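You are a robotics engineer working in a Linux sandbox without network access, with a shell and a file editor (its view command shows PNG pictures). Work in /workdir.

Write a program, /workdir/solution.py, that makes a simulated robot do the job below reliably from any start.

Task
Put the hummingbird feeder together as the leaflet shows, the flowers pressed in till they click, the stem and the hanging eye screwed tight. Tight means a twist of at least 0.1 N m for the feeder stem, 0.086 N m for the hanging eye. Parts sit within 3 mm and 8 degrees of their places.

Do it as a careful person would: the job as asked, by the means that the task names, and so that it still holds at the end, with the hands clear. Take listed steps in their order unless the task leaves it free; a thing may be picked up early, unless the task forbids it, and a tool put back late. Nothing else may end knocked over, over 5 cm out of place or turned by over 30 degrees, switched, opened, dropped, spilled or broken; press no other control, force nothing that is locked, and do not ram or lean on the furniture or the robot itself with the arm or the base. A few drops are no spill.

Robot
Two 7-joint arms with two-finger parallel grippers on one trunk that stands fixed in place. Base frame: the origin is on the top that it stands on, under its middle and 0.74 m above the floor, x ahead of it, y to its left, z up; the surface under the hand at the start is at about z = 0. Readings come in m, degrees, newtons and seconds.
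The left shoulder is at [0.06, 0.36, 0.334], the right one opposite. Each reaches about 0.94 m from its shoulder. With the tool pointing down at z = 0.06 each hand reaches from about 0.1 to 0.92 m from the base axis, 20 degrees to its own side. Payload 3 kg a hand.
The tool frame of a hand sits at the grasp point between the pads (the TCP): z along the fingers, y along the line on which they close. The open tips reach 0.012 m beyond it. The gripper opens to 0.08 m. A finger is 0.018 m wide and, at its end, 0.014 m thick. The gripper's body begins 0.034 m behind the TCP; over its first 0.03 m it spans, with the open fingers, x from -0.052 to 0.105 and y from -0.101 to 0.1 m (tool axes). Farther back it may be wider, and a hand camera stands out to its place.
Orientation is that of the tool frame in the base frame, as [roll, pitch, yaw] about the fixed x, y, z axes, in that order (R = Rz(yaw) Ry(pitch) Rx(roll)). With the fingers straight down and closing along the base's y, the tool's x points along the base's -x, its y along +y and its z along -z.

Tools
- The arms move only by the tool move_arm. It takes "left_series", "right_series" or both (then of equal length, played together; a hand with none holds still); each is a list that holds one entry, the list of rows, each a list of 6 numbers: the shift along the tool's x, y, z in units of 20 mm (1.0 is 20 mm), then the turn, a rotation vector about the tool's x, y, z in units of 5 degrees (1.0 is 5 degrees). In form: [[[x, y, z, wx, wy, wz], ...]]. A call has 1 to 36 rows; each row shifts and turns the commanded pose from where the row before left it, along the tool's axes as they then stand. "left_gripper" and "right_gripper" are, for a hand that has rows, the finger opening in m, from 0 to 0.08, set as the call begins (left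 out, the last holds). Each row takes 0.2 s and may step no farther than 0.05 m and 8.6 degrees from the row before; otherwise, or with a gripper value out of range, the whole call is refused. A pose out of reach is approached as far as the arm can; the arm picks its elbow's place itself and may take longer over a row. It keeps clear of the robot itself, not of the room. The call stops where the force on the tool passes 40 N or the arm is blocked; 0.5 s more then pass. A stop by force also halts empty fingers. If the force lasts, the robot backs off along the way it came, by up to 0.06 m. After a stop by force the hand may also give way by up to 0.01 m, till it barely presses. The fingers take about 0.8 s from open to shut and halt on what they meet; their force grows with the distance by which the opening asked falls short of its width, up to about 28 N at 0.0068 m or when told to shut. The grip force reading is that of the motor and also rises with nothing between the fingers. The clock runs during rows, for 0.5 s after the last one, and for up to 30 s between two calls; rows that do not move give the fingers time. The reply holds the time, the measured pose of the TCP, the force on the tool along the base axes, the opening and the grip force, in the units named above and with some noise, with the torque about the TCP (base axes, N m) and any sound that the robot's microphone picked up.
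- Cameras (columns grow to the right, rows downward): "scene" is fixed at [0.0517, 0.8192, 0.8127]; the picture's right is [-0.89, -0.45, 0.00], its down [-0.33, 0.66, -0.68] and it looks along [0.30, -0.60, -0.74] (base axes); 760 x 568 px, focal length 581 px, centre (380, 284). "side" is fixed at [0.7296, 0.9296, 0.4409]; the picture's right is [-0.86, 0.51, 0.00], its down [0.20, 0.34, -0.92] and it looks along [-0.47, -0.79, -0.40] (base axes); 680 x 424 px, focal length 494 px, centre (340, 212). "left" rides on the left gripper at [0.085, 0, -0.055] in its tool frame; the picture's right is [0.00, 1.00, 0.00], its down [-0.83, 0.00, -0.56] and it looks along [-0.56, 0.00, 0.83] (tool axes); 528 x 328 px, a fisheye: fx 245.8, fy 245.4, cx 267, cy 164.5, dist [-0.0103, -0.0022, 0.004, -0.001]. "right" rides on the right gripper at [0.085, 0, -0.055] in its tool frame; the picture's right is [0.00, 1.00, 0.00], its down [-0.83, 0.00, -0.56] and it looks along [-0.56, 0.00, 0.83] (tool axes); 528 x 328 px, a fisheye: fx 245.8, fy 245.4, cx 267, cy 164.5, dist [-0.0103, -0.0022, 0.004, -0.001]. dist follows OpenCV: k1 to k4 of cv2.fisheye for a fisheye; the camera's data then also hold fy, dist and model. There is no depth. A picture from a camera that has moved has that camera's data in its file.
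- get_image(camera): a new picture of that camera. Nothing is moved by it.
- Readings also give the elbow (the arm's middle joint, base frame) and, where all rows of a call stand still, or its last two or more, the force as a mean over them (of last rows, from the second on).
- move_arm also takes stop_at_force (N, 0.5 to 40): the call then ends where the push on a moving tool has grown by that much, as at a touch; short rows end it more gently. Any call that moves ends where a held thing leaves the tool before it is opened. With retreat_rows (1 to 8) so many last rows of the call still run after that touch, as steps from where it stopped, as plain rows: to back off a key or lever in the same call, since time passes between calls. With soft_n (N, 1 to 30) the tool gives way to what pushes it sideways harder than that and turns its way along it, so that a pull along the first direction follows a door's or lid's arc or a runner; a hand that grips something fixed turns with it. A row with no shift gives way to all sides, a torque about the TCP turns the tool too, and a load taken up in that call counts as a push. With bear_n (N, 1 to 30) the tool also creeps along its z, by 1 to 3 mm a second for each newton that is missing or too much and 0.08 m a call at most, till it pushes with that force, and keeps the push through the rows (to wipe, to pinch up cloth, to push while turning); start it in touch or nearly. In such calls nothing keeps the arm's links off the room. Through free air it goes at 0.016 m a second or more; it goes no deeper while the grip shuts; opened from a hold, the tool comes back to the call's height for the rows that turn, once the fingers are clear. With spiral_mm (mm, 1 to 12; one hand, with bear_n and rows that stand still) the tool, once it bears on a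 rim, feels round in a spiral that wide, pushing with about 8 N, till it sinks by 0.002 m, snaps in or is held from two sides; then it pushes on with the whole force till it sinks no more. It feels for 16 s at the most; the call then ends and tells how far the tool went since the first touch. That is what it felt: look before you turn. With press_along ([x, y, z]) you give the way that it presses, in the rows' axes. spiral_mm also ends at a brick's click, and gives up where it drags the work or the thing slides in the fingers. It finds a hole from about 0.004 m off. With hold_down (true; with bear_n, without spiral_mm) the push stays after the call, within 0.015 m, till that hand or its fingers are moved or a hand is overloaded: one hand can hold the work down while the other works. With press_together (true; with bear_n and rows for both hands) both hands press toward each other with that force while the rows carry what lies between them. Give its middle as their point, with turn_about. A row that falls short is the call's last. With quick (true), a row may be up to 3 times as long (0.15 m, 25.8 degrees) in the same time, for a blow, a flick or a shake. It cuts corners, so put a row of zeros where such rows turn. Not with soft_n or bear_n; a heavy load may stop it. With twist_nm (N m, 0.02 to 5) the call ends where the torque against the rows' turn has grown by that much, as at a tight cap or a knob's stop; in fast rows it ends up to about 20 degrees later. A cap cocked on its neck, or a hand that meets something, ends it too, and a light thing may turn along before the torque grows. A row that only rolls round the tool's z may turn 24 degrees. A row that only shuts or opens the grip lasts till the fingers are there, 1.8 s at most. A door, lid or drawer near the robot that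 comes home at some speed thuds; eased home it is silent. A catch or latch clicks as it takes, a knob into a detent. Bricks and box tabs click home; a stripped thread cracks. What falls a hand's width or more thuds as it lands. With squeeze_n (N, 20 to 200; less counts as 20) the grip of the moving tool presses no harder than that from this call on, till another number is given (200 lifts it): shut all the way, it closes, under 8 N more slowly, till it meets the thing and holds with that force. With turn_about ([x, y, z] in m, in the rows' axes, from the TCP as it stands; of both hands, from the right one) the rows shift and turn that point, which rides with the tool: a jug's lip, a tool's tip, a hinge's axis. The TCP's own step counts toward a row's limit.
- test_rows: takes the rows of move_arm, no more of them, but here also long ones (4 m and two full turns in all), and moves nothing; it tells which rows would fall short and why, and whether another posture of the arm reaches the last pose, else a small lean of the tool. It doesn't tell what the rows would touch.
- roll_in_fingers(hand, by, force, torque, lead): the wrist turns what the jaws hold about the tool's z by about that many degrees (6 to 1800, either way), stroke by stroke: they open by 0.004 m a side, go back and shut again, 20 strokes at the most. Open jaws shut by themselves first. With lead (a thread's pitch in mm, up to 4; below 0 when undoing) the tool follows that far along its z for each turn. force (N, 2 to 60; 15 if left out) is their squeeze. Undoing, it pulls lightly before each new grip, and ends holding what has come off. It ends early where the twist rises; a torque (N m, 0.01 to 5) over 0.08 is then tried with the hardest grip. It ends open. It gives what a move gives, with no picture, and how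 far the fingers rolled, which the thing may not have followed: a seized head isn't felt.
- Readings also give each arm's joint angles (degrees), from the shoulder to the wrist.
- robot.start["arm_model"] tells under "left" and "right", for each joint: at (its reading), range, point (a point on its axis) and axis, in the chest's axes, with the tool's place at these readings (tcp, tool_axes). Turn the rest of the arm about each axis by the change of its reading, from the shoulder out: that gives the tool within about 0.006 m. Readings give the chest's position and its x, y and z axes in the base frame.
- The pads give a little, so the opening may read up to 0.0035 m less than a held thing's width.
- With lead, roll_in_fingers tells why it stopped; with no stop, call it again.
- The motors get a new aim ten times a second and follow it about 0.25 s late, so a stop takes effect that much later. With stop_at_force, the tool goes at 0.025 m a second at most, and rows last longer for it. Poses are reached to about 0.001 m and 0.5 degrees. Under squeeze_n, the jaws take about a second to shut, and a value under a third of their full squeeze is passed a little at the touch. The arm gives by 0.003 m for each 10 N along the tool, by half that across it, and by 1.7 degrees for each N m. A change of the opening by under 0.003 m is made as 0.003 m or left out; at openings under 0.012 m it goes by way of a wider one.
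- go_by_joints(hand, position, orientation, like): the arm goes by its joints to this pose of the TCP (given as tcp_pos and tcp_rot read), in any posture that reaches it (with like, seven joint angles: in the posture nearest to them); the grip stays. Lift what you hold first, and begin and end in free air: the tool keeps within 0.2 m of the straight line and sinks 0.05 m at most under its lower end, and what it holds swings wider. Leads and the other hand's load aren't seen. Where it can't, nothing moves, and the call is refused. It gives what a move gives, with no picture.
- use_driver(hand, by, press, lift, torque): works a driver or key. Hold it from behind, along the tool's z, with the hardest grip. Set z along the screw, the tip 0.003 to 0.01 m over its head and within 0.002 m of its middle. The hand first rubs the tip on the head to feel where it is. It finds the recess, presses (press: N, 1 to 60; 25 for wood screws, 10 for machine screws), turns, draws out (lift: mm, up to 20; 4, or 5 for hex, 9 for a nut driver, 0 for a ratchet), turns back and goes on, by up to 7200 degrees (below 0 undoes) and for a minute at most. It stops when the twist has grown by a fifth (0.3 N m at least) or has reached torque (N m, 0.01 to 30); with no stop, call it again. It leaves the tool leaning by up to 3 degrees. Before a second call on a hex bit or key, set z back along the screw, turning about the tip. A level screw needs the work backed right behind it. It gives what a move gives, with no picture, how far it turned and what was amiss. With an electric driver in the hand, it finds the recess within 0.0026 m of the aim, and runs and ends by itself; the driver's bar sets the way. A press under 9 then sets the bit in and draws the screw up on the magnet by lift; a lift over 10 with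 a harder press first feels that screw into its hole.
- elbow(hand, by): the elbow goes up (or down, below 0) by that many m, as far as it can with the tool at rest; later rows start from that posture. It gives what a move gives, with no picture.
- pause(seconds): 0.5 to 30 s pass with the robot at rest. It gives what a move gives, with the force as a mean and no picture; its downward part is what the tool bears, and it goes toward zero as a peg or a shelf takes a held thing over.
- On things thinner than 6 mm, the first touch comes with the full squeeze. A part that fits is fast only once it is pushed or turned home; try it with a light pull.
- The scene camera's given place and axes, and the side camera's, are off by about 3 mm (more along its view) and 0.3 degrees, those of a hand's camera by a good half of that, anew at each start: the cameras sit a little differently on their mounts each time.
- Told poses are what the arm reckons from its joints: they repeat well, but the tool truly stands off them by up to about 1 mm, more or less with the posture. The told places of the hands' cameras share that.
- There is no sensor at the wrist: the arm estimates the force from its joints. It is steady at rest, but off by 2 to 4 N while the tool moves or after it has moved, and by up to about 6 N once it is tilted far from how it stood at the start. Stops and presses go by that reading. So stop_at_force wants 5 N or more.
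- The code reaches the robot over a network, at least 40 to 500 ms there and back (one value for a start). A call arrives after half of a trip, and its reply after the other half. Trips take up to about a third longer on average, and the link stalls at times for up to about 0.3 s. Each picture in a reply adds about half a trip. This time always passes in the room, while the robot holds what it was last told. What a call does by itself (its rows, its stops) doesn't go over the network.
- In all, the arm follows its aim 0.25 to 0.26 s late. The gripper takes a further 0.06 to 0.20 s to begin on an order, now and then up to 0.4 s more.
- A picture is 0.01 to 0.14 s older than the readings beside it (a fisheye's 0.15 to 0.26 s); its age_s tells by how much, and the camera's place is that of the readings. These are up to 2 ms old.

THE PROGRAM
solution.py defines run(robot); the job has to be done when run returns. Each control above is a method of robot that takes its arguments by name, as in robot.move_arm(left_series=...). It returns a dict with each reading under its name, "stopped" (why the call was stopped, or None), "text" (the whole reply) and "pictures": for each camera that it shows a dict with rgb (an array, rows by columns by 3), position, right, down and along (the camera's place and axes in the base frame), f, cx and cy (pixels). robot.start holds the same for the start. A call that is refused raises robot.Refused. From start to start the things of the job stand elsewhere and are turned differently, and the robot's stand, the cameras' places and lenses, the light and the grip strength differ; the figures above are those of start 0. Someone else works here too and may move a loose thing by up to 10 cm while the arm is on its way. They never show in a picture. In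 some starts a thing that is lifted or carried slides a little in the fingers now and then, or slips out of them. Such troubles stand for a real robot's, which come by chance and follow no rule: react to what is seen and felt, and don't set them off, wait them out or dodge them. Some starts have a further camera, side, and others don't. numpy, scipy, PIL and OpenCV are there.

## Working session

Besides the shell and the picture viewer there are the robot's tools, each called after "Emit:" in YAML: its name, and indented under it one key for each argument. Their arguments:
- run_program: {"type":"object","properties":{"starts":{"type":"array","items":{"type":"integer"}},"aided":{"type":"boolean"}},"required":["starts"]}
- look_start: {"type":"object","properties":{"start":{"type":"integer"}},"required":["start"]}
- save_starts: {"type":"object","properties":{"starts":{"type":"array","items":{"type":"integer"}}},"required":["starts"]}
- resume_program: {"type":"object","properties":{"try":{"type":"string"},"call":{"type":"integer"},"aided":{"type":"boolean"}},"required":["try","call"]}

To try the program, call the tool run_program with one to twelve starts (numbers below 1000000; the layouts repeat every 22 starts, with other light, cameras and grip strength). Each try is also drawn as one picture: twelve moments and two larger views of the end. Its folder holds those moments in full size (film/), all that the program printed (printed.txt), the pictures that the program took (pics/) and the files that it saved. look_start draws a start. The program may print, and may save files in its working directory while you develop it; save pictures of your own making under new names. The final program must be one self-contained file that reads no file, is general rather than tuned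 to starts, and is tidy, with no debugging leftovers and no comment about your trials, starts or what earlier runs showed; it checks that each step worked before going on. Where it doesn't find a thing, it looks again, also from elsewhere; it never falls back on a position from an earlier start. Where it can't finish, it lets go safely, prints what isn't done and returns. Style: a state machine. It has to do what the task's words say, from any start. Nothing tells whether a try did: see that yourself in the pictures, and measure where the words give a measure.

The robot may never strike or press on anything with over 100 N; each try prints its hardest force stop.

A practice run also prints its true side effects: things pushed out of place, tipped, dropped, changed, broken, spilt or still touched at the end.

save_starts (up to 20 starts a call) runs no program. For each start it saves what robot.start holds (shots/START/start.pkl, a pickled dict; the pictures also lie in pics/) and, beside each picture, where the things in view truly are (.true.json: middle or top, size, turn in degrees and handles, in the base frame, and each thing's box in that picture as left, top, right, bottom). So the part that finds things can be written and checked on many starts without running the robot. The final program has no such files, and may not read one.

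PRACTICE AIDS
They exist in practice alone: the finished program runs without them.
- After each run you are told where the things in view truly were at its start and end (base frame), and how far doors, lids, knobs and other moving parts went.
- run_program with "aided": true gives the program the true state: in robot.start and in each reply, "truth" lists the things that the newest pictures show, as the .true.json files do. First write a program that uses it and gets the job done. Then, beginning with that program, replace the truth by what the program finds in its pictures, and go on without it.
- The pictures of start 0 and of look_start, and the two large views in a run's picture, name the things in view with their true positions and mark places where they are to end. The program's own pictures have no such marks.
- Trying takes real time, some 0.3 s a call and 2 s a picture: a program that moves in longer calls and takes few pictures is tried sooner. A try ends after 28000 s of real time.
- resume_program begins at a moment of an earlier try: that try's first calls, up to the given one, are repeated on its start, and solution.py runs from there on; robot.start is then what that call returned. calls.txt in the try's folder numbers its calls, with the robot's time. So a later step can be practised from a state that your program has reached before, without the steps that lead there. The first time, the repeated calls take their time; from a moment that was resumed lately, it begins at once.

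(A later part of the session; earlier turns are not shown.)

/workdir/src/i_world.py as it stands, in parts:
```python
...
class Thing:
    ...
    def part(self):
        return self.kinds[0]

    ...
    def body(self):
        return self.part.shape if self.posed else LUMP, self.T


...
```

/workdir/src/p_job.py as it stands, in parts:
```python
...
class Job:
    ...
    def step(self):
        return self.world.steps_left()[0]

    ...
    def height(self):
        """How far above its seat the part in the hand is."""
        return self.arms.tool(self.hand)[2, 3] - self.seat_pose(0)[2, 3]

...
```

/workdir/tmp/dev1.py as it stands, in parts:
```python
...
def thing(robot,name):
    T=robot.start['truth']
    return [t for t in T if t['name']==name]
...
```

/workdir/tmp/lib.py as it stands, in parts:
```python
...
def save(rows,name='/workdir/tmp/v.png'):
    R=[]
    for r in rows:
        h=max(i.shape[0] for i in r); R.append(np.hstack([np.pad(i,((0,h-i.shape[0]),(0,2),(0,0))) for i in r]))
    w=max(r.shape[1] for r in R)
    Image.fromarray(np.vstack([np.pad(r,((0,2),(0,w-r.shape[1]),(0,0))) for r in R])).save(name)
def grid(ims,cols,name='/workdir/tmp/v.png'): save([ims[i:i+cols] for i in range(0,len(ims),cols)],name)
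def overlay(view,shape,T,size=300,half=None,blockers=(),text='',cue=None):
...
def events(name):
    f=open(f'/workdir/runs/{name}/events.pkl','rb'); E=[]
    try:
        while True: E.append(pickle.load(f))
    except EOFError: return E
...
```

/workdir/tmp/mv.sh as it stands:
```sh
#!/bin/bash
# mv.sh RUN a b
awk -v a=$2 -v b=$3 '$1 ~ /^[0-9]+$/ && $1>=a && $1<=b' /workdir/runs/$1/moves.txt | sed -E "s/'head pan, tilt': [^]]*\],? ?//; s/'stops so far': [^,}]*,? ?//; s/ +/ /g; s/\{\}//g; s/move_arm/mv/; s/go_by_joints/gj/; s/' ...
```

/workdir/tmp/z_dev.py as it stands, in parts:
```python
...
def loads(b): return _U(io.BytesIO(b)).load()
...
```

View /workdir/tmp/v.png

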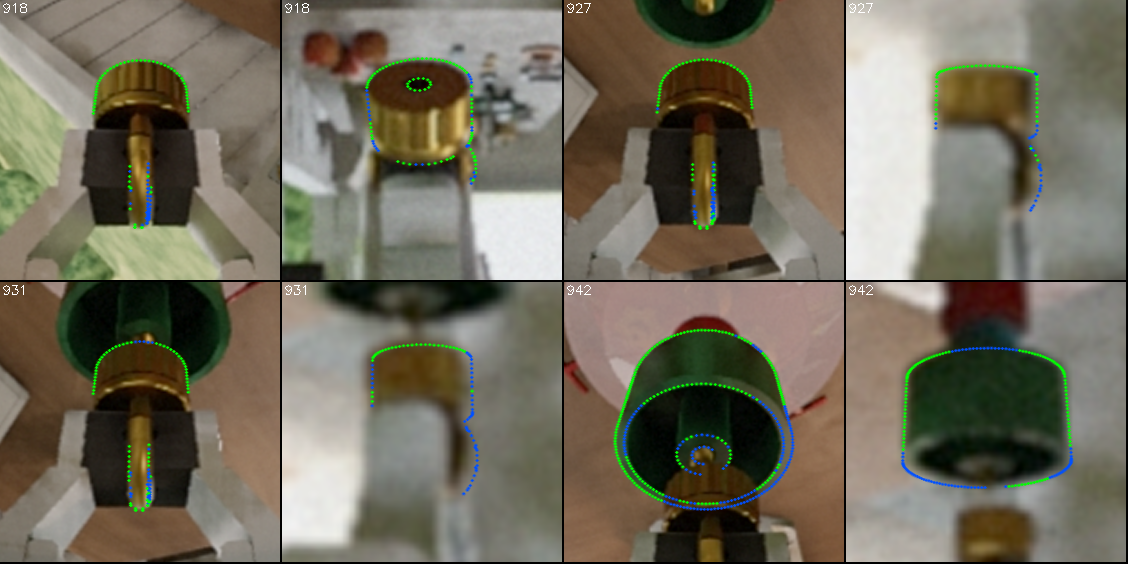

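```bash
cd /workdir; tmp/mv.sh 031_start19 212 219 150;  tmp/mv.sh 031_start19 565 572 150; grep -E '^\[(21[3-9]|56[6-9]|57[01]) ' runs/031_start19/log.txt | cut -c1-200; sed -n '/^class Chart/,/def map/p' src/h_find.py; grep -n "^FIXTURES" -B14 -A8 src/e_room.py; ls runs/031_start19/pics | awk -F_ '$1>=560 && $1<=660' | tr '\n' ' '
```

```text
213 gj right  [ 385.7 -545.3 127.3] F [-0.1 2.3 0. ] M [-0.16 0.04 0.13] gap 80.1 0.1 
214 gj right  [ 224.9 -465.8 70.4] F [ 1.2 0.5 -1.8] M [0.06 0.17 0.12] gap 80.1 0.0 
215 pause {seconds: 0.5} 
217 mv right {right_gripper: 0.062} [ 201.7 -454.2 40.5] F [ 1.2 1.5 -1.7] M [ 0.03 -0.04 0.05] gap 62.1 0.0 
218 mv right {stop_at_force: 10} [ 185.3 -444.3 17.3] F [ 1.1 0.8 -1.4] M [-0.08 0.11 0.14] gap 62.1 0.1 
219 mv right {squeeze_n: 200, right_gripper: 0.0} [ 186.1 -443.4 20.7] F [ 0.5 7.6 12.9] M [-0.04 0.08 0.11] gap 0.0 26.1 
566 gj left  [ 204.6 -254.2 95.9] F [-1.4 0.5 -0.9] M [-0.2 -0.23 0.05] gap 80.1 0.0 
567 pause {seconds: 0.5} 
569 mv left {left_gripper: 0.0294} [ 199.8 -260. 56.3] F [-2.2 0.6 -0.3] M [-0.04 -0.36 0.16] gap 28.8 0.1 
570 mv left {stop_at_force: 10} [ 196.3 -262. 26.3] F [-2.1 2.3 -1.3] M [-0.35 -0.28 0.16] gap 28.8 0.2 
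571 mv left {squeeze_n: 200, left_gripper: 0.0} [ 196.3 -262. 26.3] F [-2.1 2.2 -1. ] M [-0.34 -0.29 0.16] gap 0.0 26.1 
572 mv left  [ 196.3 -262. 26.3] F [-2.1 2.4 -1.2] M [-0.35 -0.29 0.17] gap 0.0 26.0 
[216 301s]   fit | PERCH d[-0.49 -0.61  0.2 ] r[-0.32  0.   -0.  ] sup[0.87 0.9  0.82] n[165 165 141]
[219 305s] FETCH SETBACK the fingers missed the perch 
[568 803s]   fit | FLOWER d[ 0.83  0.72 -0.6 ] r[ 2.42 -1.03  0.09] sup[0.91 0.96 0.86] n[110 112 107]
[571 807s] FETCH SETBACK the fingers missed the feeding flower 
class Chart:
    """What several views show on a level over the table, as a map with x down and y across."""

    def __init__(self, views, blockers=(), low=(-0.08, -1.0), high=(0.84, 1.0)):
        self.views = views
        self.xy = np.stack(np.meshgrid(*(np.arange(a, b, CELL) for a, b in zip(low, high)),
                                       indexing="ij"), axis=-1)
        self.open = [view.open_to_table(blockers) for view in views]
        self.valid = np.ones(self.xy.shape[:2], bool)

    def points(self, z):
        return np.dstack([self.xy, np.broadcast_to(z, self.valid.shape)])

    def map(self, cue, z, thinnest=1):
3-# --------------------------------------------------------------------------------------------
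4-# The room: what stands where, and how much space the robot has
5-# --------------------------------------------------------------------------------------------
6-
7-WIDE_OPEN = 0.08
8-HORIZON = 0.05
9-
10-FOOT = Shape("pale", [Solid([(x, s * y, z) for s in (-1, 1) for x, y, z in (
11-    (72, 30, 0), (50, 62, 0), (0, 85, 0), (-110, 97, 0), (-155, 70, 0), (-155, 70, 15),
12-    (-110, 97, 15), (-110, 60, 85), (72, 25, 60), (40, 60, 60), (0, 75, 60), (55, 22, 142),
13-    (22, 55, 142), (-22, 55, 142), (-55, 22, 142))])], spacing=50)
14-MAST = Shape("dark", [lathe([(52, 0), (52, 48)], 12), box((-90, 55), (-35, 35), (48, 105)),
15-                      Solid(np.concatenate([circle(20, 100, 8), circle(20, 900, 8, (-148, 0))]))],
16-             spacing=50)
17:FIXTURES = [(MAST, np.eye(4)), *((FOOT, shift(SHOULDER[0], y)) for y in (-0.36, 0.36))]
18-
19-# Balls (x, y, z, radius in mm) that cover each link of the right arm, in the link's frame.
20-LINK_BALLS = [
21-    [(0, 0, -170, 60), (0, 0, -120, 62), (0, -30, -55, 62), (0, -70, 0, 62), (0, -20, 0, 62)],
22-    [(0, 0, 30, 62), (0, 0, 70, 62), (0, -60, 30, 60), (0, -120, 0, 62), (0, -170, 0, 62)],
23-    [(0, 0, -100, 62), (20, 10, -50, 58), (82, 60, 0, 56), (82, 20, 0, 56)],
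24-    [(0, 0, 20, 56), (0, 0, 60, 56), (-45, 30, 30, 56), (-82, 60, 0, 58), (-82, 100, 0, 60)],
25-    [(0, 0, -220, 60), (0, 50, -180, 50), (0, 80, -140, 36), (0, 85, -105, 36), (0, 88, -65, 38),
564_right.json 564_right.png 568_right.json 568_right.png 574_left.json 574_left.png 581_left.json 581_left.png 588_left.json 588_left.png 589_right.json 589_right.png 592_left.json 592_left.png 593_right.json 593_right.png 606_left.json 606_left.png 607_right.json 607_right.png 614_left.json 614_left.png 618_left.json 618_left.png 621_left.json 621_left.png 633_left.json 633_left.png 636_left.json 636_left.png 639_left.json 639_left.png 642_left.json 642_left.png 647_right.json 647_right.png 650_right.json 650_right.png 653_right.json 653_right.png 659_left.json 659_left.png 
```

```bash
cd /workdir; cat > tmp/s3.py <<'EOF'
exec(open('tmp/lib.py').read())
# s3.py RUN call:tag[:half] ... -> crops of job.views (or the last fit's first view) round job.thing
name=sys.argv[1]; E=events(name); ims=[]
for a in sys.argv[2:]:
    k,tag,*h=a.split(':'); k=int(k); half=int(h[0]) if h else 90
    if tag=='fit':
        fits,views,bl=loads([b for n,t,b in E if n==k and t=='fit'][-1]); sh,T=fits[0].shape,fits[0].T; views=views[:1]
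    else:
        j=loads(next(b for n,t,b in E if n==k and tag in t and t.startswith('state'))); views=j.views; sh,T=j.thing.body()
    ims+=[overlay(v,sh,T,280,half,text=a) for v in views]
grid(ims,4)
EOF
export OMP_NUM_THREADS=1; python tmp/s3.py 031_start19 216:fit:70 568:fit:70 609:fetch:110 805:fetch:160 627:choose:50
```

```text
(no output)
```

View /workdir/tmp/v.png

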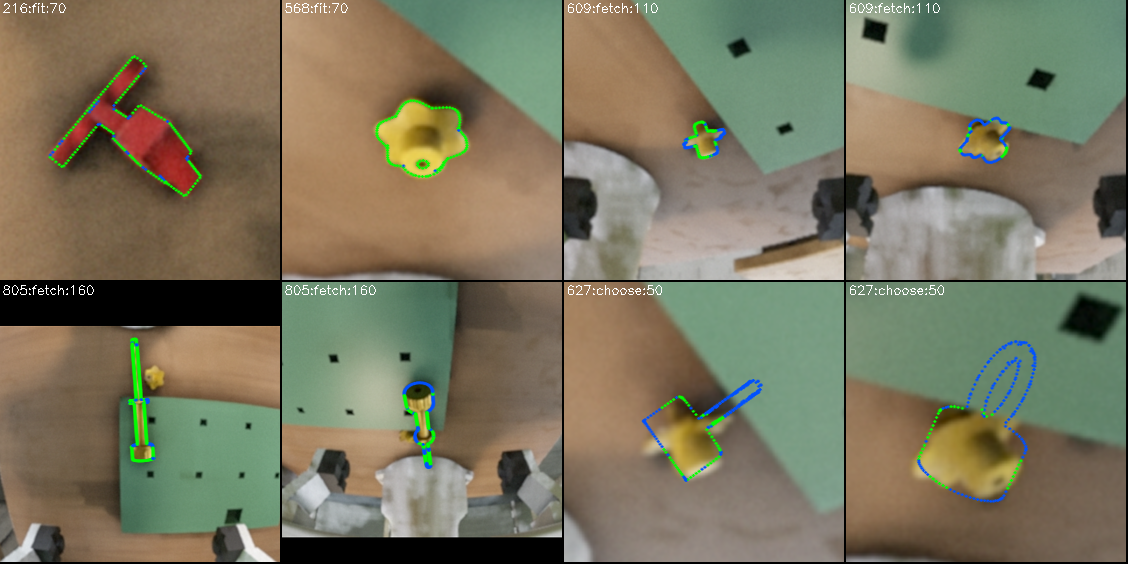

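```bash
cd /workdir; sed -n '/^def colour_cues/,/^class View/p' src/d_vision.py; sed -n '/^class View/,/^class Fit/p' src/d_vision.py; grep -n "^FLOWER =" -A6 src/c_shapes.py; grep -n "^class Shape" -A16 src/c_shapes.py; cat tmp/t33.py
```

```text
def colour_cues(rgb):
    """The colour cast is taken from the wooden top, whose shades lie along warm = amber.
    Colours fade in glare, so less of them counts there."""
    r, g, b = np.moveaxis(np.log(cv2.GaussianBlur(rgb, (0, 0), 0.7) + 10), 2, 0)
    warm, amber = r - g, g - b
    wood = (warm > 0.15) & (warm < 0.6) & (amber > 0.1) & (amber < 0.6) & (g > 3.9)
    cast = np.median((warm - amber)[wood]) if wood.mean() > 0.05 else 0.0
    lean = warm - amber - cast
    level = np.percentile(warm[wood] + amber[wood], 70) / 2 if wood.mean() > 0.05 else 0.32
    white = max(np.percentile(g, 99.9), 5.47)
    glare = ramp(g, white - 0.25, white - 0.02)
    yellow = (-lean - cast * glare) / (1 - 0.72 * glare)
    not_green = ramp(warm + 0.07 * glare, -0.07, 0.07)
    cues = {
        "red": ramp(lean / (1 - 0.4 * ramp(r, white - 0.18, white)), 0.2, 0.6) * ramp(warm, 0.2, 0.4),
        "yellow": ramp(yellow, 0.2, 0.5) * not_green,
        "brass": np.maximum(ramp(yellow, 0.15, 0.4), ramp(amber - level, 0.12, 0.32)) * not_green,
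        "green": ramp(np.clip(level + cast / 2, 0.2, 0.36) - warm, 0.32, 0.55),
        "pale": ramp(level - (np.abs(warm) + np.abs(amber)) / 2, 0.2 * level, 0.6 * level)
        * ramp(g, 3.8, 4.3),
        "wood": ramp(-np.abs(lean), -0.25, -0.15) * ramp(warm + amber, 0.7 * level, 1.2 * level),
        "dark": -1.4 * np.maximum(np.maximum(r, g), b)}
    return {name: image.astype(np.float32) for name, image in cues.items()}


def measure_edges(view, cue, points, outward, reach):
    """Looks across each contour point for the step where the cue ends. Gives the step's offset
    (pixels, outward), its weight (0 where there is none) and the pixels to a metre."""
    uv = view.project(points)
    normal = view.project(points + 1e-4 * outward) - uv
    scale = np.linalg.norm(normal, axis=1)
    normal /= scale[:, None]
    steps = np.arange(-reach - 2.5, reach + 2.6, 0.5)
    profile = sample(view.cue(cue), uv[:, None] + steps[:, None] * normal[:, None])
    kernel = np.array([1, 1, 1, 1, 0.6, 0, -0.6, -1, -1, -1, -1]) / 4.6
    drop = ndimage.correlate1d(profile, kernel, axis=1)[:, 5:-5]
    steps = steps[5:-5]
    best = np.argmax(np.minimum(drop, 0.9) * np.exp(-0.35 * (steps / reach) ** 2) + 0.05 * drop, 1)
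    weight = ramp(drop[np.arange(len(best)), best], 0.15, 0.45)
    offset = steps[best]
    if reach <= 3:
        fine = np.arange(-2.5, 2.6, 0.25)
        for _ in range(2):
            colour = sample(view.rgb, uv[:, None] + (offset[:, None] + fine)[..., None]
                            * normal[:, None])
            change = np.linalg.norm(colour - colour[:, -3:].mean(axis=1, keepdims=True), axis=2)
            change = np.maximum.accumulate(change[:, ::-1], axis=1)
            contrast = np.maximum(change[:, -2], 1e-3)
            share = np.minimum(change / contrast[:, None], 1)
            offset = offset + np.clip(share.sum(axis=1) * 0.25 - 2.625, -1, 1)
        weight = weight * ramp(contrast, 8, 30)
    return offset, weight, scale / 1e-4


class Fit:
    """A shape, a guess at its pose, and how well the pictures bear it out. The pose is expected
    within sigma of the first guess: mm along, then degrees about, the given axes."""

    def __init__(self, shape, T, sigma=(20, 20, 20, 40, 40, 40), axes=np.eye(3), pivot=None):
        self.shape, self.T, self.guess = shape, T, T
        self.pivot = shape.middle if pivot is None else pivot
        self.stiffness = np.kron(np.eye(2), axes.T) / np.concatenate(
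            [np.multiply(sigma[:3], MM), np.radians(sigma[3:])])[:, None]
        self.support, self.supports, self.counts = 0.0, [], []
        self.score, self.purities = -np.inf, []

    def merit(self):
        return self.support * np.sum(self.counts)

    def drift(self):
        return np.concatenate([apply(self.T, self.pivot) - apply(self.guess, self.pivot),
                               rotvec(self.T[:3, :3] @ self.guess[:3, :3].T)])

    def advance(self, step):
        pivot = apply(self.T, self.pivot)
        self.T = pose(pivot) @ nudge(step) @ pose(-pivot) @ self.T


def contour_rows(shape, T, view, blockers, reach):
    """Every visible contour point as a row: the point, its outward direction, the offset, weight
    and scale of its edge, and whether it belongs to a hole."""
    rows = [np.zeros((0, 10))]
    for cue, points, outward in shape.contours(apply(inv(T), view.eye)):
        points, outward = apply(T, points), outward @ T[:3, :3].T
        seen = view.seen(points, blockers)
        if seen.any():
            points, outward = points[seen], outward[seen]
            rows.append(np.column_stack([points, outward,
                                         *measure_edges(view, cue, points, outward, reach),
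                                         np.full(len(points), cue == "dark")]))
    return np.concatenate(rows)


def refine(fits, views, blockers=(), reaches=(7, 7, 5, 3, 3, 2, 2), slack=0.5):
    """Moves the poses till their contours lie on the edges in the pictures. The poses hold for
    the first view; the other cameras may be about slack mm off where they are thought to be.
    Blur may widen all outlines, and all holes, by a part of a pixel; that is estimated too."""
    first_view = 8 * len(fits)
    offsets = np.zeros((len(views), 3))
    stiffness = block_diag(*(block_diag(fit.stiffness, np.eye(2) / 0.3) for fit in fits),
                           np.eye(3) / 1e-6, np.eye(3 * len(views) - 3) / (slack * MM))
    prior = stiffness.T @ stiffness
    for reach in reaches:
        blocks = []
        for f, fit in enumerate(fits):
            others = list(blockers) + [(other.shape, other.T) for other in fits if other is not fit]
            for v, view in enumerate(views):
                rows = contour_rows(fit.shape, fit.T, view.shifted(offsets[v]), others, reach)
                push, hole = rows[:, 3:6] * rows[:, 8:9], rows[:, 9:]
                J = np.zeros((len(rows), len(prior)))
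                J[:, 8 * f:8 * f + 8] = np.hstack(
                    [push, np.cross(rows[:, :3] - apply(fit.T, fit.pivot), push), hole, 1 - hole])
                J[:, first_view + 3 * v:first_view + 3 * v + 3] = -push
                blocks.append(np.hstack([J, rows[:, 6:8], np.tile((f, v), (len(rows), 1))]))
        rows = np.concatenate(blocks)
        J, (offset, weight, of_fit, of_view) = rows[:, :-4], rows[:, -4:].T
        away = np.concatenate([*(np.append(fit.drift(), (0, 0)) for fit in fits), offsets.ravel()])
        step = np.zeros(len(prior))
        for _ in range(4):
            w = weight / (1 + ((offset - J @ step) / (0.25 * reach)) ** 2) / (0.4 * reach) ** 2
            step = np.linalg.solve(J.T @ (J * w[:, None]) + prior, J.T @ (w * offset) - prior @ away)
        offsets += step[first_view:].reshape(-1, 3)
        good = (weight > 0.3) & (np.abs(offset - J @ step) < 1.0)
        for f, fit in enumerate(fits):
            fit.advance(step[8 * f:8 * f + 6])
            own = [(of_fit == f) & (of_view == v) for v in range(len(views))]
            fit.counts = np.array([good[rows].sum() for rows in own])
            fit.supports = fit.counts / (np.sum(own, axis=1) + 3)
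            fit.support = fit.counts.sum() / (np.sum(own) + 3)
    return fits[0]


# --------------------------------------------------------------------------------------------
# The fingers in their own camera: they tell where that camera sits on its mount
# --------------------------------------------------------------------------------------------

CAMERA_SLANT = 34.25
CAMERA_MOUNT = shift(0.085, 0, -0.055) @ turn(1, -CAMERA_SLANT) @ turn(2, 90)
PAD_NEAR, PAD_FAR, PAD_BACK, PAD_TIP, PAD_THICK = 10.95, -8.05, -5.72, 7.88, 8.0


class Pads:
    """The edges of the dark finger pads that stand out in the hand's own picture."""

    middle = np.zeros(3)

    def __init__(self, opening):
        inner = opening / MM / 2
        outer = inner + PAD_THICK
        front = loop_edges([(PAD_NEAR, outer, PAD_BACK), (PAD_NEAR, outer, PAD_TIP),
                            (PAD_NEAR, inner + 1, PAD_TIP)], (1, 0, 0), closed=False)
        back = loop_edges([(PAD_FAR, inner + 1, PAD_BACK), (PAD_FAR, outer, PAD_BACK),
                           (PAD_NEAR, outer, PAD_BACK)], (0, 0, -1), closed=False)
        edges = np.concatenate([front, back])
        self.edges = np.concatenate([edges, edges * (1, -1, 1)])

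    def contours(self, eye):
        p, t, side, _ = np.moveaxis(self.edges, 1, 0)
        out = unit(np.cross(t, p - eye))
        return [("dark", p, out * np.sign(np.sum(out * side, axis=1))[:, None])]


def calibrate_camera(picture, opening):
    """The camera's pose in the tool frame, from a picture of the fingers."""
    view, pads = View(picture, CAMERA_MOUNT), Pads(opening)
    fits = [Fit(pads, np.eye(4), (2, 2, 2, 0.15, 0.15, 0.15)) for _ in range(9)]
    for fit, (up, across) in zip(fits, product((-3, 0, 3), repeat=2)):
        fit.T = pose(apply(CAMERA_MOUNT, np.array([across, up, 0]) * MM) - CAMERA_MOUNT[:3, 3])
        refine([fit], [view])
    return inv(max(fits, key=lambda fit: fit.support).T) @ CAMERA_MOUNT
class View:
    """A picture, the pose of its camera (x right, y down, z ahead) and what blocks its sight."""

    def __init__(self, picture, camera, blockers=(), balls=np.zeros((0, 4))):
        self.rgb = np.asarray(picture["rgb"], np.float32)
        self.size = np.array(self.rgb.shape[1::-1])
        self.camera = camera
        self.focal = np.array([picture["f"], picture.get("fy", picture["f"])])
        self.centre = np.array([picture["cx"], picture["cy"]])
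        self.dist = np.asarray(picture["dist"])
        self.blockers, self.balls = list(blockers), balls
        self.cues = {}

    @property
    def eye(self):
        return self.camera[:3, 3]

    def bent(self, theta):
        t2, k = np.minimum(theta, 1.6) ** 2, self.dist
        return theta * (1 + t2 * (k[0] + t2 * (k[1] + t2 * (k[2] + t2 * k[3]))))

    def project(self, points):
        p = (points - self.eye) @ self.camera[:3, :3]
        r = np.maximum(np.hypot(p[..., 0], p[..., 1]), 1e-9)
        return self.centre + self.focal * p[..., :2] * (
            self.bent(np.arctan2(r, p[..., 2])) / r)[..., None]

    def rays(self, uv):
        p = (np.asarray(uv, float) - self.centre) / self.focal
        r = np.maximum(np.linalg.norm(p, axis=-1, keepdims=True), 1e-9)
        table = np.linspace(0, 1.5, 600)
        theta = np.interp(r, self.bent(table), table)
        return np.concatenate([p / r * np.sin(theta), np.cos(theta)], -1) @ self.camera[:3, :3].T

    def on_level(self, uv, z):
        rays = self.rays(uv)
        return self.eye + rays * ((z - self.eye[2]) / np.minimum(rays[..., 2:], -1e-3))

    def inside(self, uv, border=3):
        ok = np.all((uv > border) & (uv < self.size - 1 - border), axis=-1)
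        return ok & (np.linalg.norm((uv - self.centre) / self.focal, axis=-1) < 1.04)

    def unblocked(self, points, blockers=()):
        """Which of the points the robot and these (shape, pose) pairs leave in sight."""
        blockers = self.blockers + list(blockers)
        bounds = [(*apply(T, shape.middle), shape.radius) for shape, T in blockers]
        balls = np.concatenate([np.reshape(bounds, (-1, 4)), self.balls])
        rays, centres = points - self.eye, balls[:, :3] - self.eye
        lengths, dots = np.sum(rays ** 2, axis=1), centres @ rays.T
        t = np.clip(dots / lengths, 0, 1)
        met = (np.sum(centres ** 2, axis=1) - balls[:, 3] ** 2)[:, None] < t * (2 * dots - t * lengths)
        free = ~met[len(blockers):].any(axis=0)
        for (shape, T), near in zip(blockers, met):
            near = near & free
            if near.any():
                free[near] = shape.entry(apply(inv(T), self.eye), rays[near] @ T[:3, :3]) > 1
        return free

    def seen(self, points, blockers=()):
        seen = self.inside(self.project(points))
        seen[seen] = self.unblocked(points[seen], blockers)
        return seen

    def open_to_table(self, blockers=()):
        """A picture that is 1 where the sight down to the table is free, else 0."""
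        grid = np.stack(np.meshgrid(*(np.arange(1, n, 3.0) for n in self.size)), axis=-1)
        free = self.seen(self.on_level(grid.reshape(-1, 2), MM), blockers).reshape(grid.shape[:2])
        free = cv2.erode(free.astype(np.float32), np.ones((3, 3)))
        return cv2.resize(free, tuple(self.size), interpolation=cv2.INTER_NEAREST)

    def shifted(self, by):
        view = copy.copy(self)
        view.camera = moved(self.camera, by)
        return view

    def cue(self, name):
        """How much each pixel looks like this colour, from 0 to 1."""
        if not self.cues:
            self.cues.update(colour_cues(self.rgb))
        return self.cues[name]


def colour_cues(rgb):
    """The colour cast is taken from the wooden top, whose shades lie along warm = amber.
    Colours fade in glare, so less of them counts there."""
    r, g, b = np.moveaxis(np.log(cv2.GaussianBlur(rgb, (0, 0), 0.7) + 10), 2, 0)
    warm, amber = r - g, g - b
    wood = (warm > 0.15) & (warm < 0.6) & (amber > 0.1) & (amber < 0.6) & (g > 3.9)
    cast = np.median((warm - amber)[wood]) if wood.mean() > 0.05 else 0.0
    lean = warm - amber - cast
    level = np.percentile(warm[wood] + amber[wood], 70) / 2 if wood.mean() > 0.05 else 0.32
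    white = max(np.percentile(g, 99.9), 5.47)
    glare = ramp(g, white - 0.25, white - 0.02)
    yellow = (-lean - cast * glare) / (1 - 0.72 * glare)
    not_green = ramp(warm + 0.07 * glare, -0.07, 0.07)
    cues = {
        "red": ramp(lean / (1 - 0.4 * ramp(r, white - 0.18, white)), 0.2, 0.6) * ramp(warm, 0.2, 0.4),
        "yellow": ramp(yellow, 0.2, 0.5) * not_green,
        "brass": np.maximum(ramp(yellow, 0.15, 0.4), ramp(amber - level, 0.12, 0.32)) * not_green,
        "green": ramp(np.clip(level + cast / 2, 0.2, 0.36) - warm, 0.32, 0.55),
        "pale": ramp(level - (np.abs(warm) + np.abs(amber)) / 2, 0.2 * level, 0.6 * level)
        * ramp(g, 3.8, 4.3),
        "wood": ramp(-np.abs(lean), -0.25, -0.15) * ramp(warm + amber, 0.7 * level, 1.2 * level),
        "dark": -1.4 * np.maximum(np.maximum(r, g), b)}
    return {name: image.astype(np.float32) for name, image in cues.items()}


def measure_edges(view, cue, points, outward, reach):
    """Looks across each contour point for the step where the cue ends. Gives the step's offset
    (pixels, outward), its weight (0 where there is none) and the pixels to a metre."""
    uv = view.project(points)
    normal = view.project(points + 1e-4 * outward) - uv
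    scale = np.linalg.norm(normal, axis=1)
    normal /= scale[:, None]
    steps = np.arange(-reach - 2.5, reach + 2.6, 0.5)
    profile = sample(view.cue(cue), uv[:, None] + steps[:, None] * normal[:, None])
    kernel = np.array([1, 1, 1, 1, 0.6, 0, -0.6, -1, -1, -1, -1]) / 4.6
    drop = ndimage.correlate1d(profile, kernel, axis=1)[:, 5:-5]
    steps = steps[5:-5]
    best = np.argmax(np.minimum(drop, 0.9) * np.exp(-0.35 * (steps / reach) ** 2) + 0.05 * drop, 1)
    weight = ramp(drop[np.arange(len(best)), best], 0.15, 0.45)
    offset = steps[best]
    if reach <= 3:
        fine = np.arange(-2.5, 2.6, 0.25)
        for _ in range(2):
            colour = sample(view.rgb, uv[:, None] + (offset[:, None] + fine)[..., None]
                            * normal[:, None])
            change = np.linalg.norm(colour - colour[:, -3:].mean(axis=1, keepdims=True), axis=2)
            change = np.maximum.accumulate(change[:, ::-1], axis=1)
            contrast = np.maximum(change[:, -2], 1e-3)
            share = np.minimum(change / contrast[:, None], 1)
            offset = offset + np.clip(share.sum(axis=1) * 0.25 - 2.625, -1, 1)
        weight = weight * ramp(contrast, 8, 30)
    return offset, weight, scale / 1e-4


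class Fit:
147:FLOWER = Shape("yellow", [
148-    lathe([(3, 0), (4, 1.5), (4, FLOWER_PEG)], 16),
149-    lathe([(6.7, FLOWER_DISC), (6.7, FLOWER_TOP - 1), (5.7, FLOWER_TOP)], 16),
150-    *(Solid(apply(turn(2, a), PETAL)) for a in range(0, 360, 60))],
151-    [loop_edges(circle(1.8, FLOWER_TOP, 10))])
152-
153-EYE_NUT, EYE_RING_Z, EYE_RING_RADIUS = 14.5, 25.4, 11.0
95:class Shape:
96-    """A rigid thing of one colour cue; holes are dark patches on its faces."""
97-
98-    def __init__(self, cue, solids, holes=(), spacing=3.0, hidden=()):
99-        self.cue, self.solids = cue, list(solids)
100-        self.colour = "brass" if cue == "yellow" else cue
101-        self.holes = np.concatenate(holes) if holes else np.zeros((0, 4, 3))
102-        self.bodies = self.solids + list(hidden)
103-        self.corners = np.concatenate([s.corners for s in self.bodies])
104-        self.middle = np.average([s.middle for s in self.solids], axis=0,
105-                                 weights=[s.volume ** (2 / 3) for s in self.solids])
106-        self.radius = np.linalg.norm(self.corners - self.middle, axis=1).max()
107-        self.edges = np.concatenate([s.edges for s in self.solids])
108-        self.cloud = np.concatenate([s.surface(spacing * MM) for s in self.bodies])
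109-
110-    def entry(self, origin, rays):
111-        return np.min([s.entry(origin, rays) for s in self.bodies], axis=0)
exec(open('tmp/lib.py').read())
name=sys.argv[1]; ims=[]
for n in map(int,sys.argv[2:]):
    job=loads(next(b for k,t,b in events(name) if k==n and t.startswith('state'))); th=job.thing
    if th.part in (FLOWERS,EYES): th=Thing((FLOWERS,EYES),pose(th.centre),False)
    bl=job.world.known([job.thing])
    ground=float(job.world.ground(th.centre[:2]))
    fits=[find_pose(p,th.centre,job.views,bl,ground) for p in th.kinds]
    print(n,[(p.name[-6:],round(f.score),f.supports.round(2),f.purities.round(2),'tilt %.0f'%angle(f.T[:3,2],UP),apply(f.T,p.shape.middle).round(4)) for f,p in zip(fits,th.kinds)])
    f,p=max(zip(fits,th.kinds),key=lambda q:q[0].score*q[0].support)
    for v in job.views:
        half=1.6*p.shape.radius*246/np.linalg.norm(v.eye-th.centre)
        for cue in (None,p.shape.cue):
            ims.append(overlay(v,p.shape,f.T,240,half,bl,text=str(n),cue=cue))
grid(ims,4)
```

```bash
cd /workdir; export OMP_NUM_THREADS=1; python tmp/t33.py 031_start19 609 | cut -c1-300; cp tmp/v.png tmp/v1.png; python tmp/t33.py 031_start13 335 452 | cut -c1-300; python -c "
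from PIL import Image; import numpy as np
Image.fromarray(np.vstack([np.array(Image.open('tmp/v1.png')),np.array(Image.open('tmp/v.png'))])).save('tmp/v.png')"
```

```text
609 [('flower', 133, array([0.44, 0.76]), array([0.27, 0.61]), 'tilt 34', array([ 0.2 , -0.34,  0.01])), ('ng eye', 172, array([0.46, 0.41]), array([0.42, 0.7 ]), 'tilt 119', array([ 0.21, -0.34,  0.01]))]
335 [('flower', 37, array([0.97, 0.  ]), array([ 0.98, -1.  ]), 'tilt 169', array([ 0.4 , -0.02,  0.01])), ('ng eye', 50, array([0.41, 0.  ]), array([ 0.94, -1.  ]), 'tilt 31', array([ 0.4 , -0.02, -0.  ]))]
452 [('flower', 6, array([0.39, 0.11]), array([ 0.55, -0.67]), 'tilt 115', array([ 0.48, -0.25,  0.02])), ('ng eye', 110, array([0.37, 0.12]), array([ 0.75, -0.28]), 'tilt 51', array([ 0.47, -0.24,  0.03]))]
```

View /workdir/tmp/v.png

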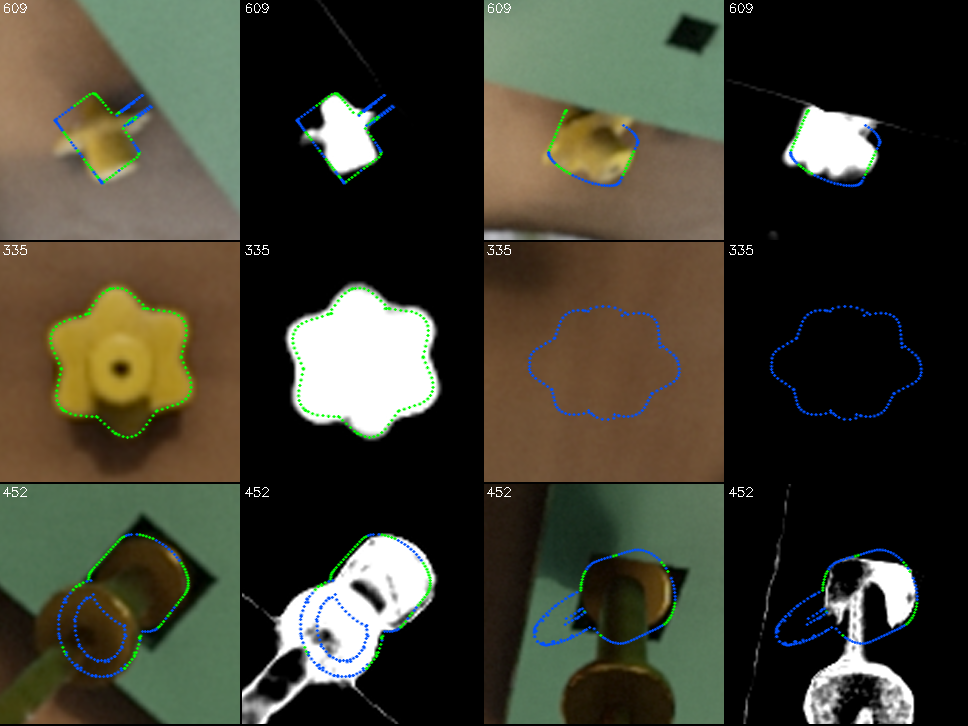

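```bash
cd /workdir; cat > tmp/t43.py <<'EOF'
exec(open('tmp/lib.py').read())
for name in sys.argv[1:]:
    out=[]
    for k,t,b in events(name):
        if t=='state start_thread':
            j=loads(b); out.append('%s %.1f'%(j.step.part.name[-4:],j.height()*1000))
    print(name,out)
EOF
export OMP_NUM_THREADS=1; python tmp/t43.py 029_start15 030_start0 030_start10 030_start12 031_start11 031_start5 031_start14 031_start13 031_start9; grep -h "TRUE engage" runs/029_start15/log.txt runs/030_start{0,10,12}/log.txt | cut -c1-140; ls runs | grep 028; grep -h -m3 -i "would" runs/028_*/printed.txt runs/028_*/*.txt | cut -c1-400 | head -5; grep -n "test_rows" -A4 tmp/x*.py | head -20
```

```text
029_start15 ['stem 2.8', ' eye 5.3']
030_start0 ['stem 3.4', ' eye 7.8']
030_start10 ['stem 3.3', ' eye 7.8', ' eye 6.0']
030_start12 ['stem 2.9', ' eye 5.4']
031_start11 ['stem 3.3', ' eye 7.7']
031_start5 ['stem 3.1', ' eye 7.2']
031_start14 ['stem 2.8', ' eye 4.4']
031_start13 ['stem 3.6', ' eye 6.0']
031_start9 ['stem 3.6', ' eye 7.6']
[539 798s] TRUE engage basin -91.0 off [-0.37  0.31] dyaw -0.6 stem-basin 111.0 z 0.1350
[891 1273s] TRUE engage basin -90.0 off [-0.63  0.82] dyaw -0.2 stem-basin 102.0 z 0.1310 eye-stem 49.0 z 0.2240
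[740 1107s] TRUE engage basin -169.0 off [-0.29  0.47] dyaw -4.9 stem-basin 53.0 z 0.1350
[1091 1609s] TRUE engage basin -164.0 off [-1.93 -0.4 ] dyaw 0.2 stem-basin 42.0 z 0.1310 eye-stem 10.0 z 0.2260
[967 1386s] TRUE engage basin 169.0 off [0.43 0.17] dyaw 0.9 stem-basin 140.0 z 0.1350
[1271 1826s] TRUE engage basin 168.0 off [1.3  0.79] dyaw -1.8 stem-basin 130.0 z 0.1310 eye-stem -100.0 z 0.2260
[1312 1886s] TRUE engage basin 168.0 off [2.05 0.21] dyaw -0.2 stem-basin 130.0 z 0.1310 eye-stem -93.0 z 0.2240
[880 1489s] TRUE engage basin -3.0 off [-0.5 -0.2] dyaw -1.6 stem-basin -172.0 z 0.1350
[1192 1992s] TRUE engage basin -2.0 off [ 0.59 -0.43] dyaw -0.9 stem-basin 178.0 z 0.1310 eye-stem 23.0 z 0.2240
028_start4
('otherfoot', 'left', 0, 0.02, -150, 0) left hand would fall short: row 3 (row 3: the arm would meet the robot's body; short by 0.124 m and 0.0 degrees; no clear posture reaches the last pose from here)
('otherfoot', 'left', 0, 0.02, 90, 25) left hand would fall short: row 1, 2, 3 (row 1: joint 7 at its end (1 is at the shoulder); short by 0.053 m and 12.0 degrees; no clear posture reaches the last pose from here)
('otherfoot', 'left', 45, 0.02, -30, 50) left hand would fall short: row 3 (row 3: the arm would meet the robot's body; short by 0.098 m and 0.0 degrees; no clear posture reaches the last pose from here)
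('otherfoot', 'left', 0, 0.02, -150, 0) left hand would fall short: row 3 (row 3: the arm would meet the robot's body; short by 0.124 m and 0.0 degrees; no clear posture reaches the last pose from here)
('otherfoot', 'left', 0, 0.02, 90, 25) left hand would fall short: row 1, 2, 3 (row 1: joint 7 at its end (1 is at the shoulder); short by 0.053 m and 12.0 degrees; no clear posture reaches the last pose from here)
tmp/x3.py:26:            try: r=robot.test_rows(right_series=[rows_of(A,poses)])
tmp/x3.py-27-            except robot.Refused as e: log('ref',e); continue
tmp/x3.py-28-            out.append((ql,tr,r['text'][:900]))
tmp/x3.py-29-    pickle.dump(out,open('probe.pkl','wb')); print(len(out)); print(out[0][2][-400:])
--
tmp/x7.py:11:        try: r=robot.test_rows(**{h+'_series':[np.round(rows,5).tolist()]})
tmp/x7.py-12-        except robot.Refused as e: return 'REF '+str(e)
tmp/x7.py-13-        return r['text']
tmp/x7.py-14-    def probe(h,centre,dirs,zs,tag):
tmp/x7.py-15-        for d,z,yaw,lean in product(dirs,zs,range(-150,181,30),(0,25,50)):
```

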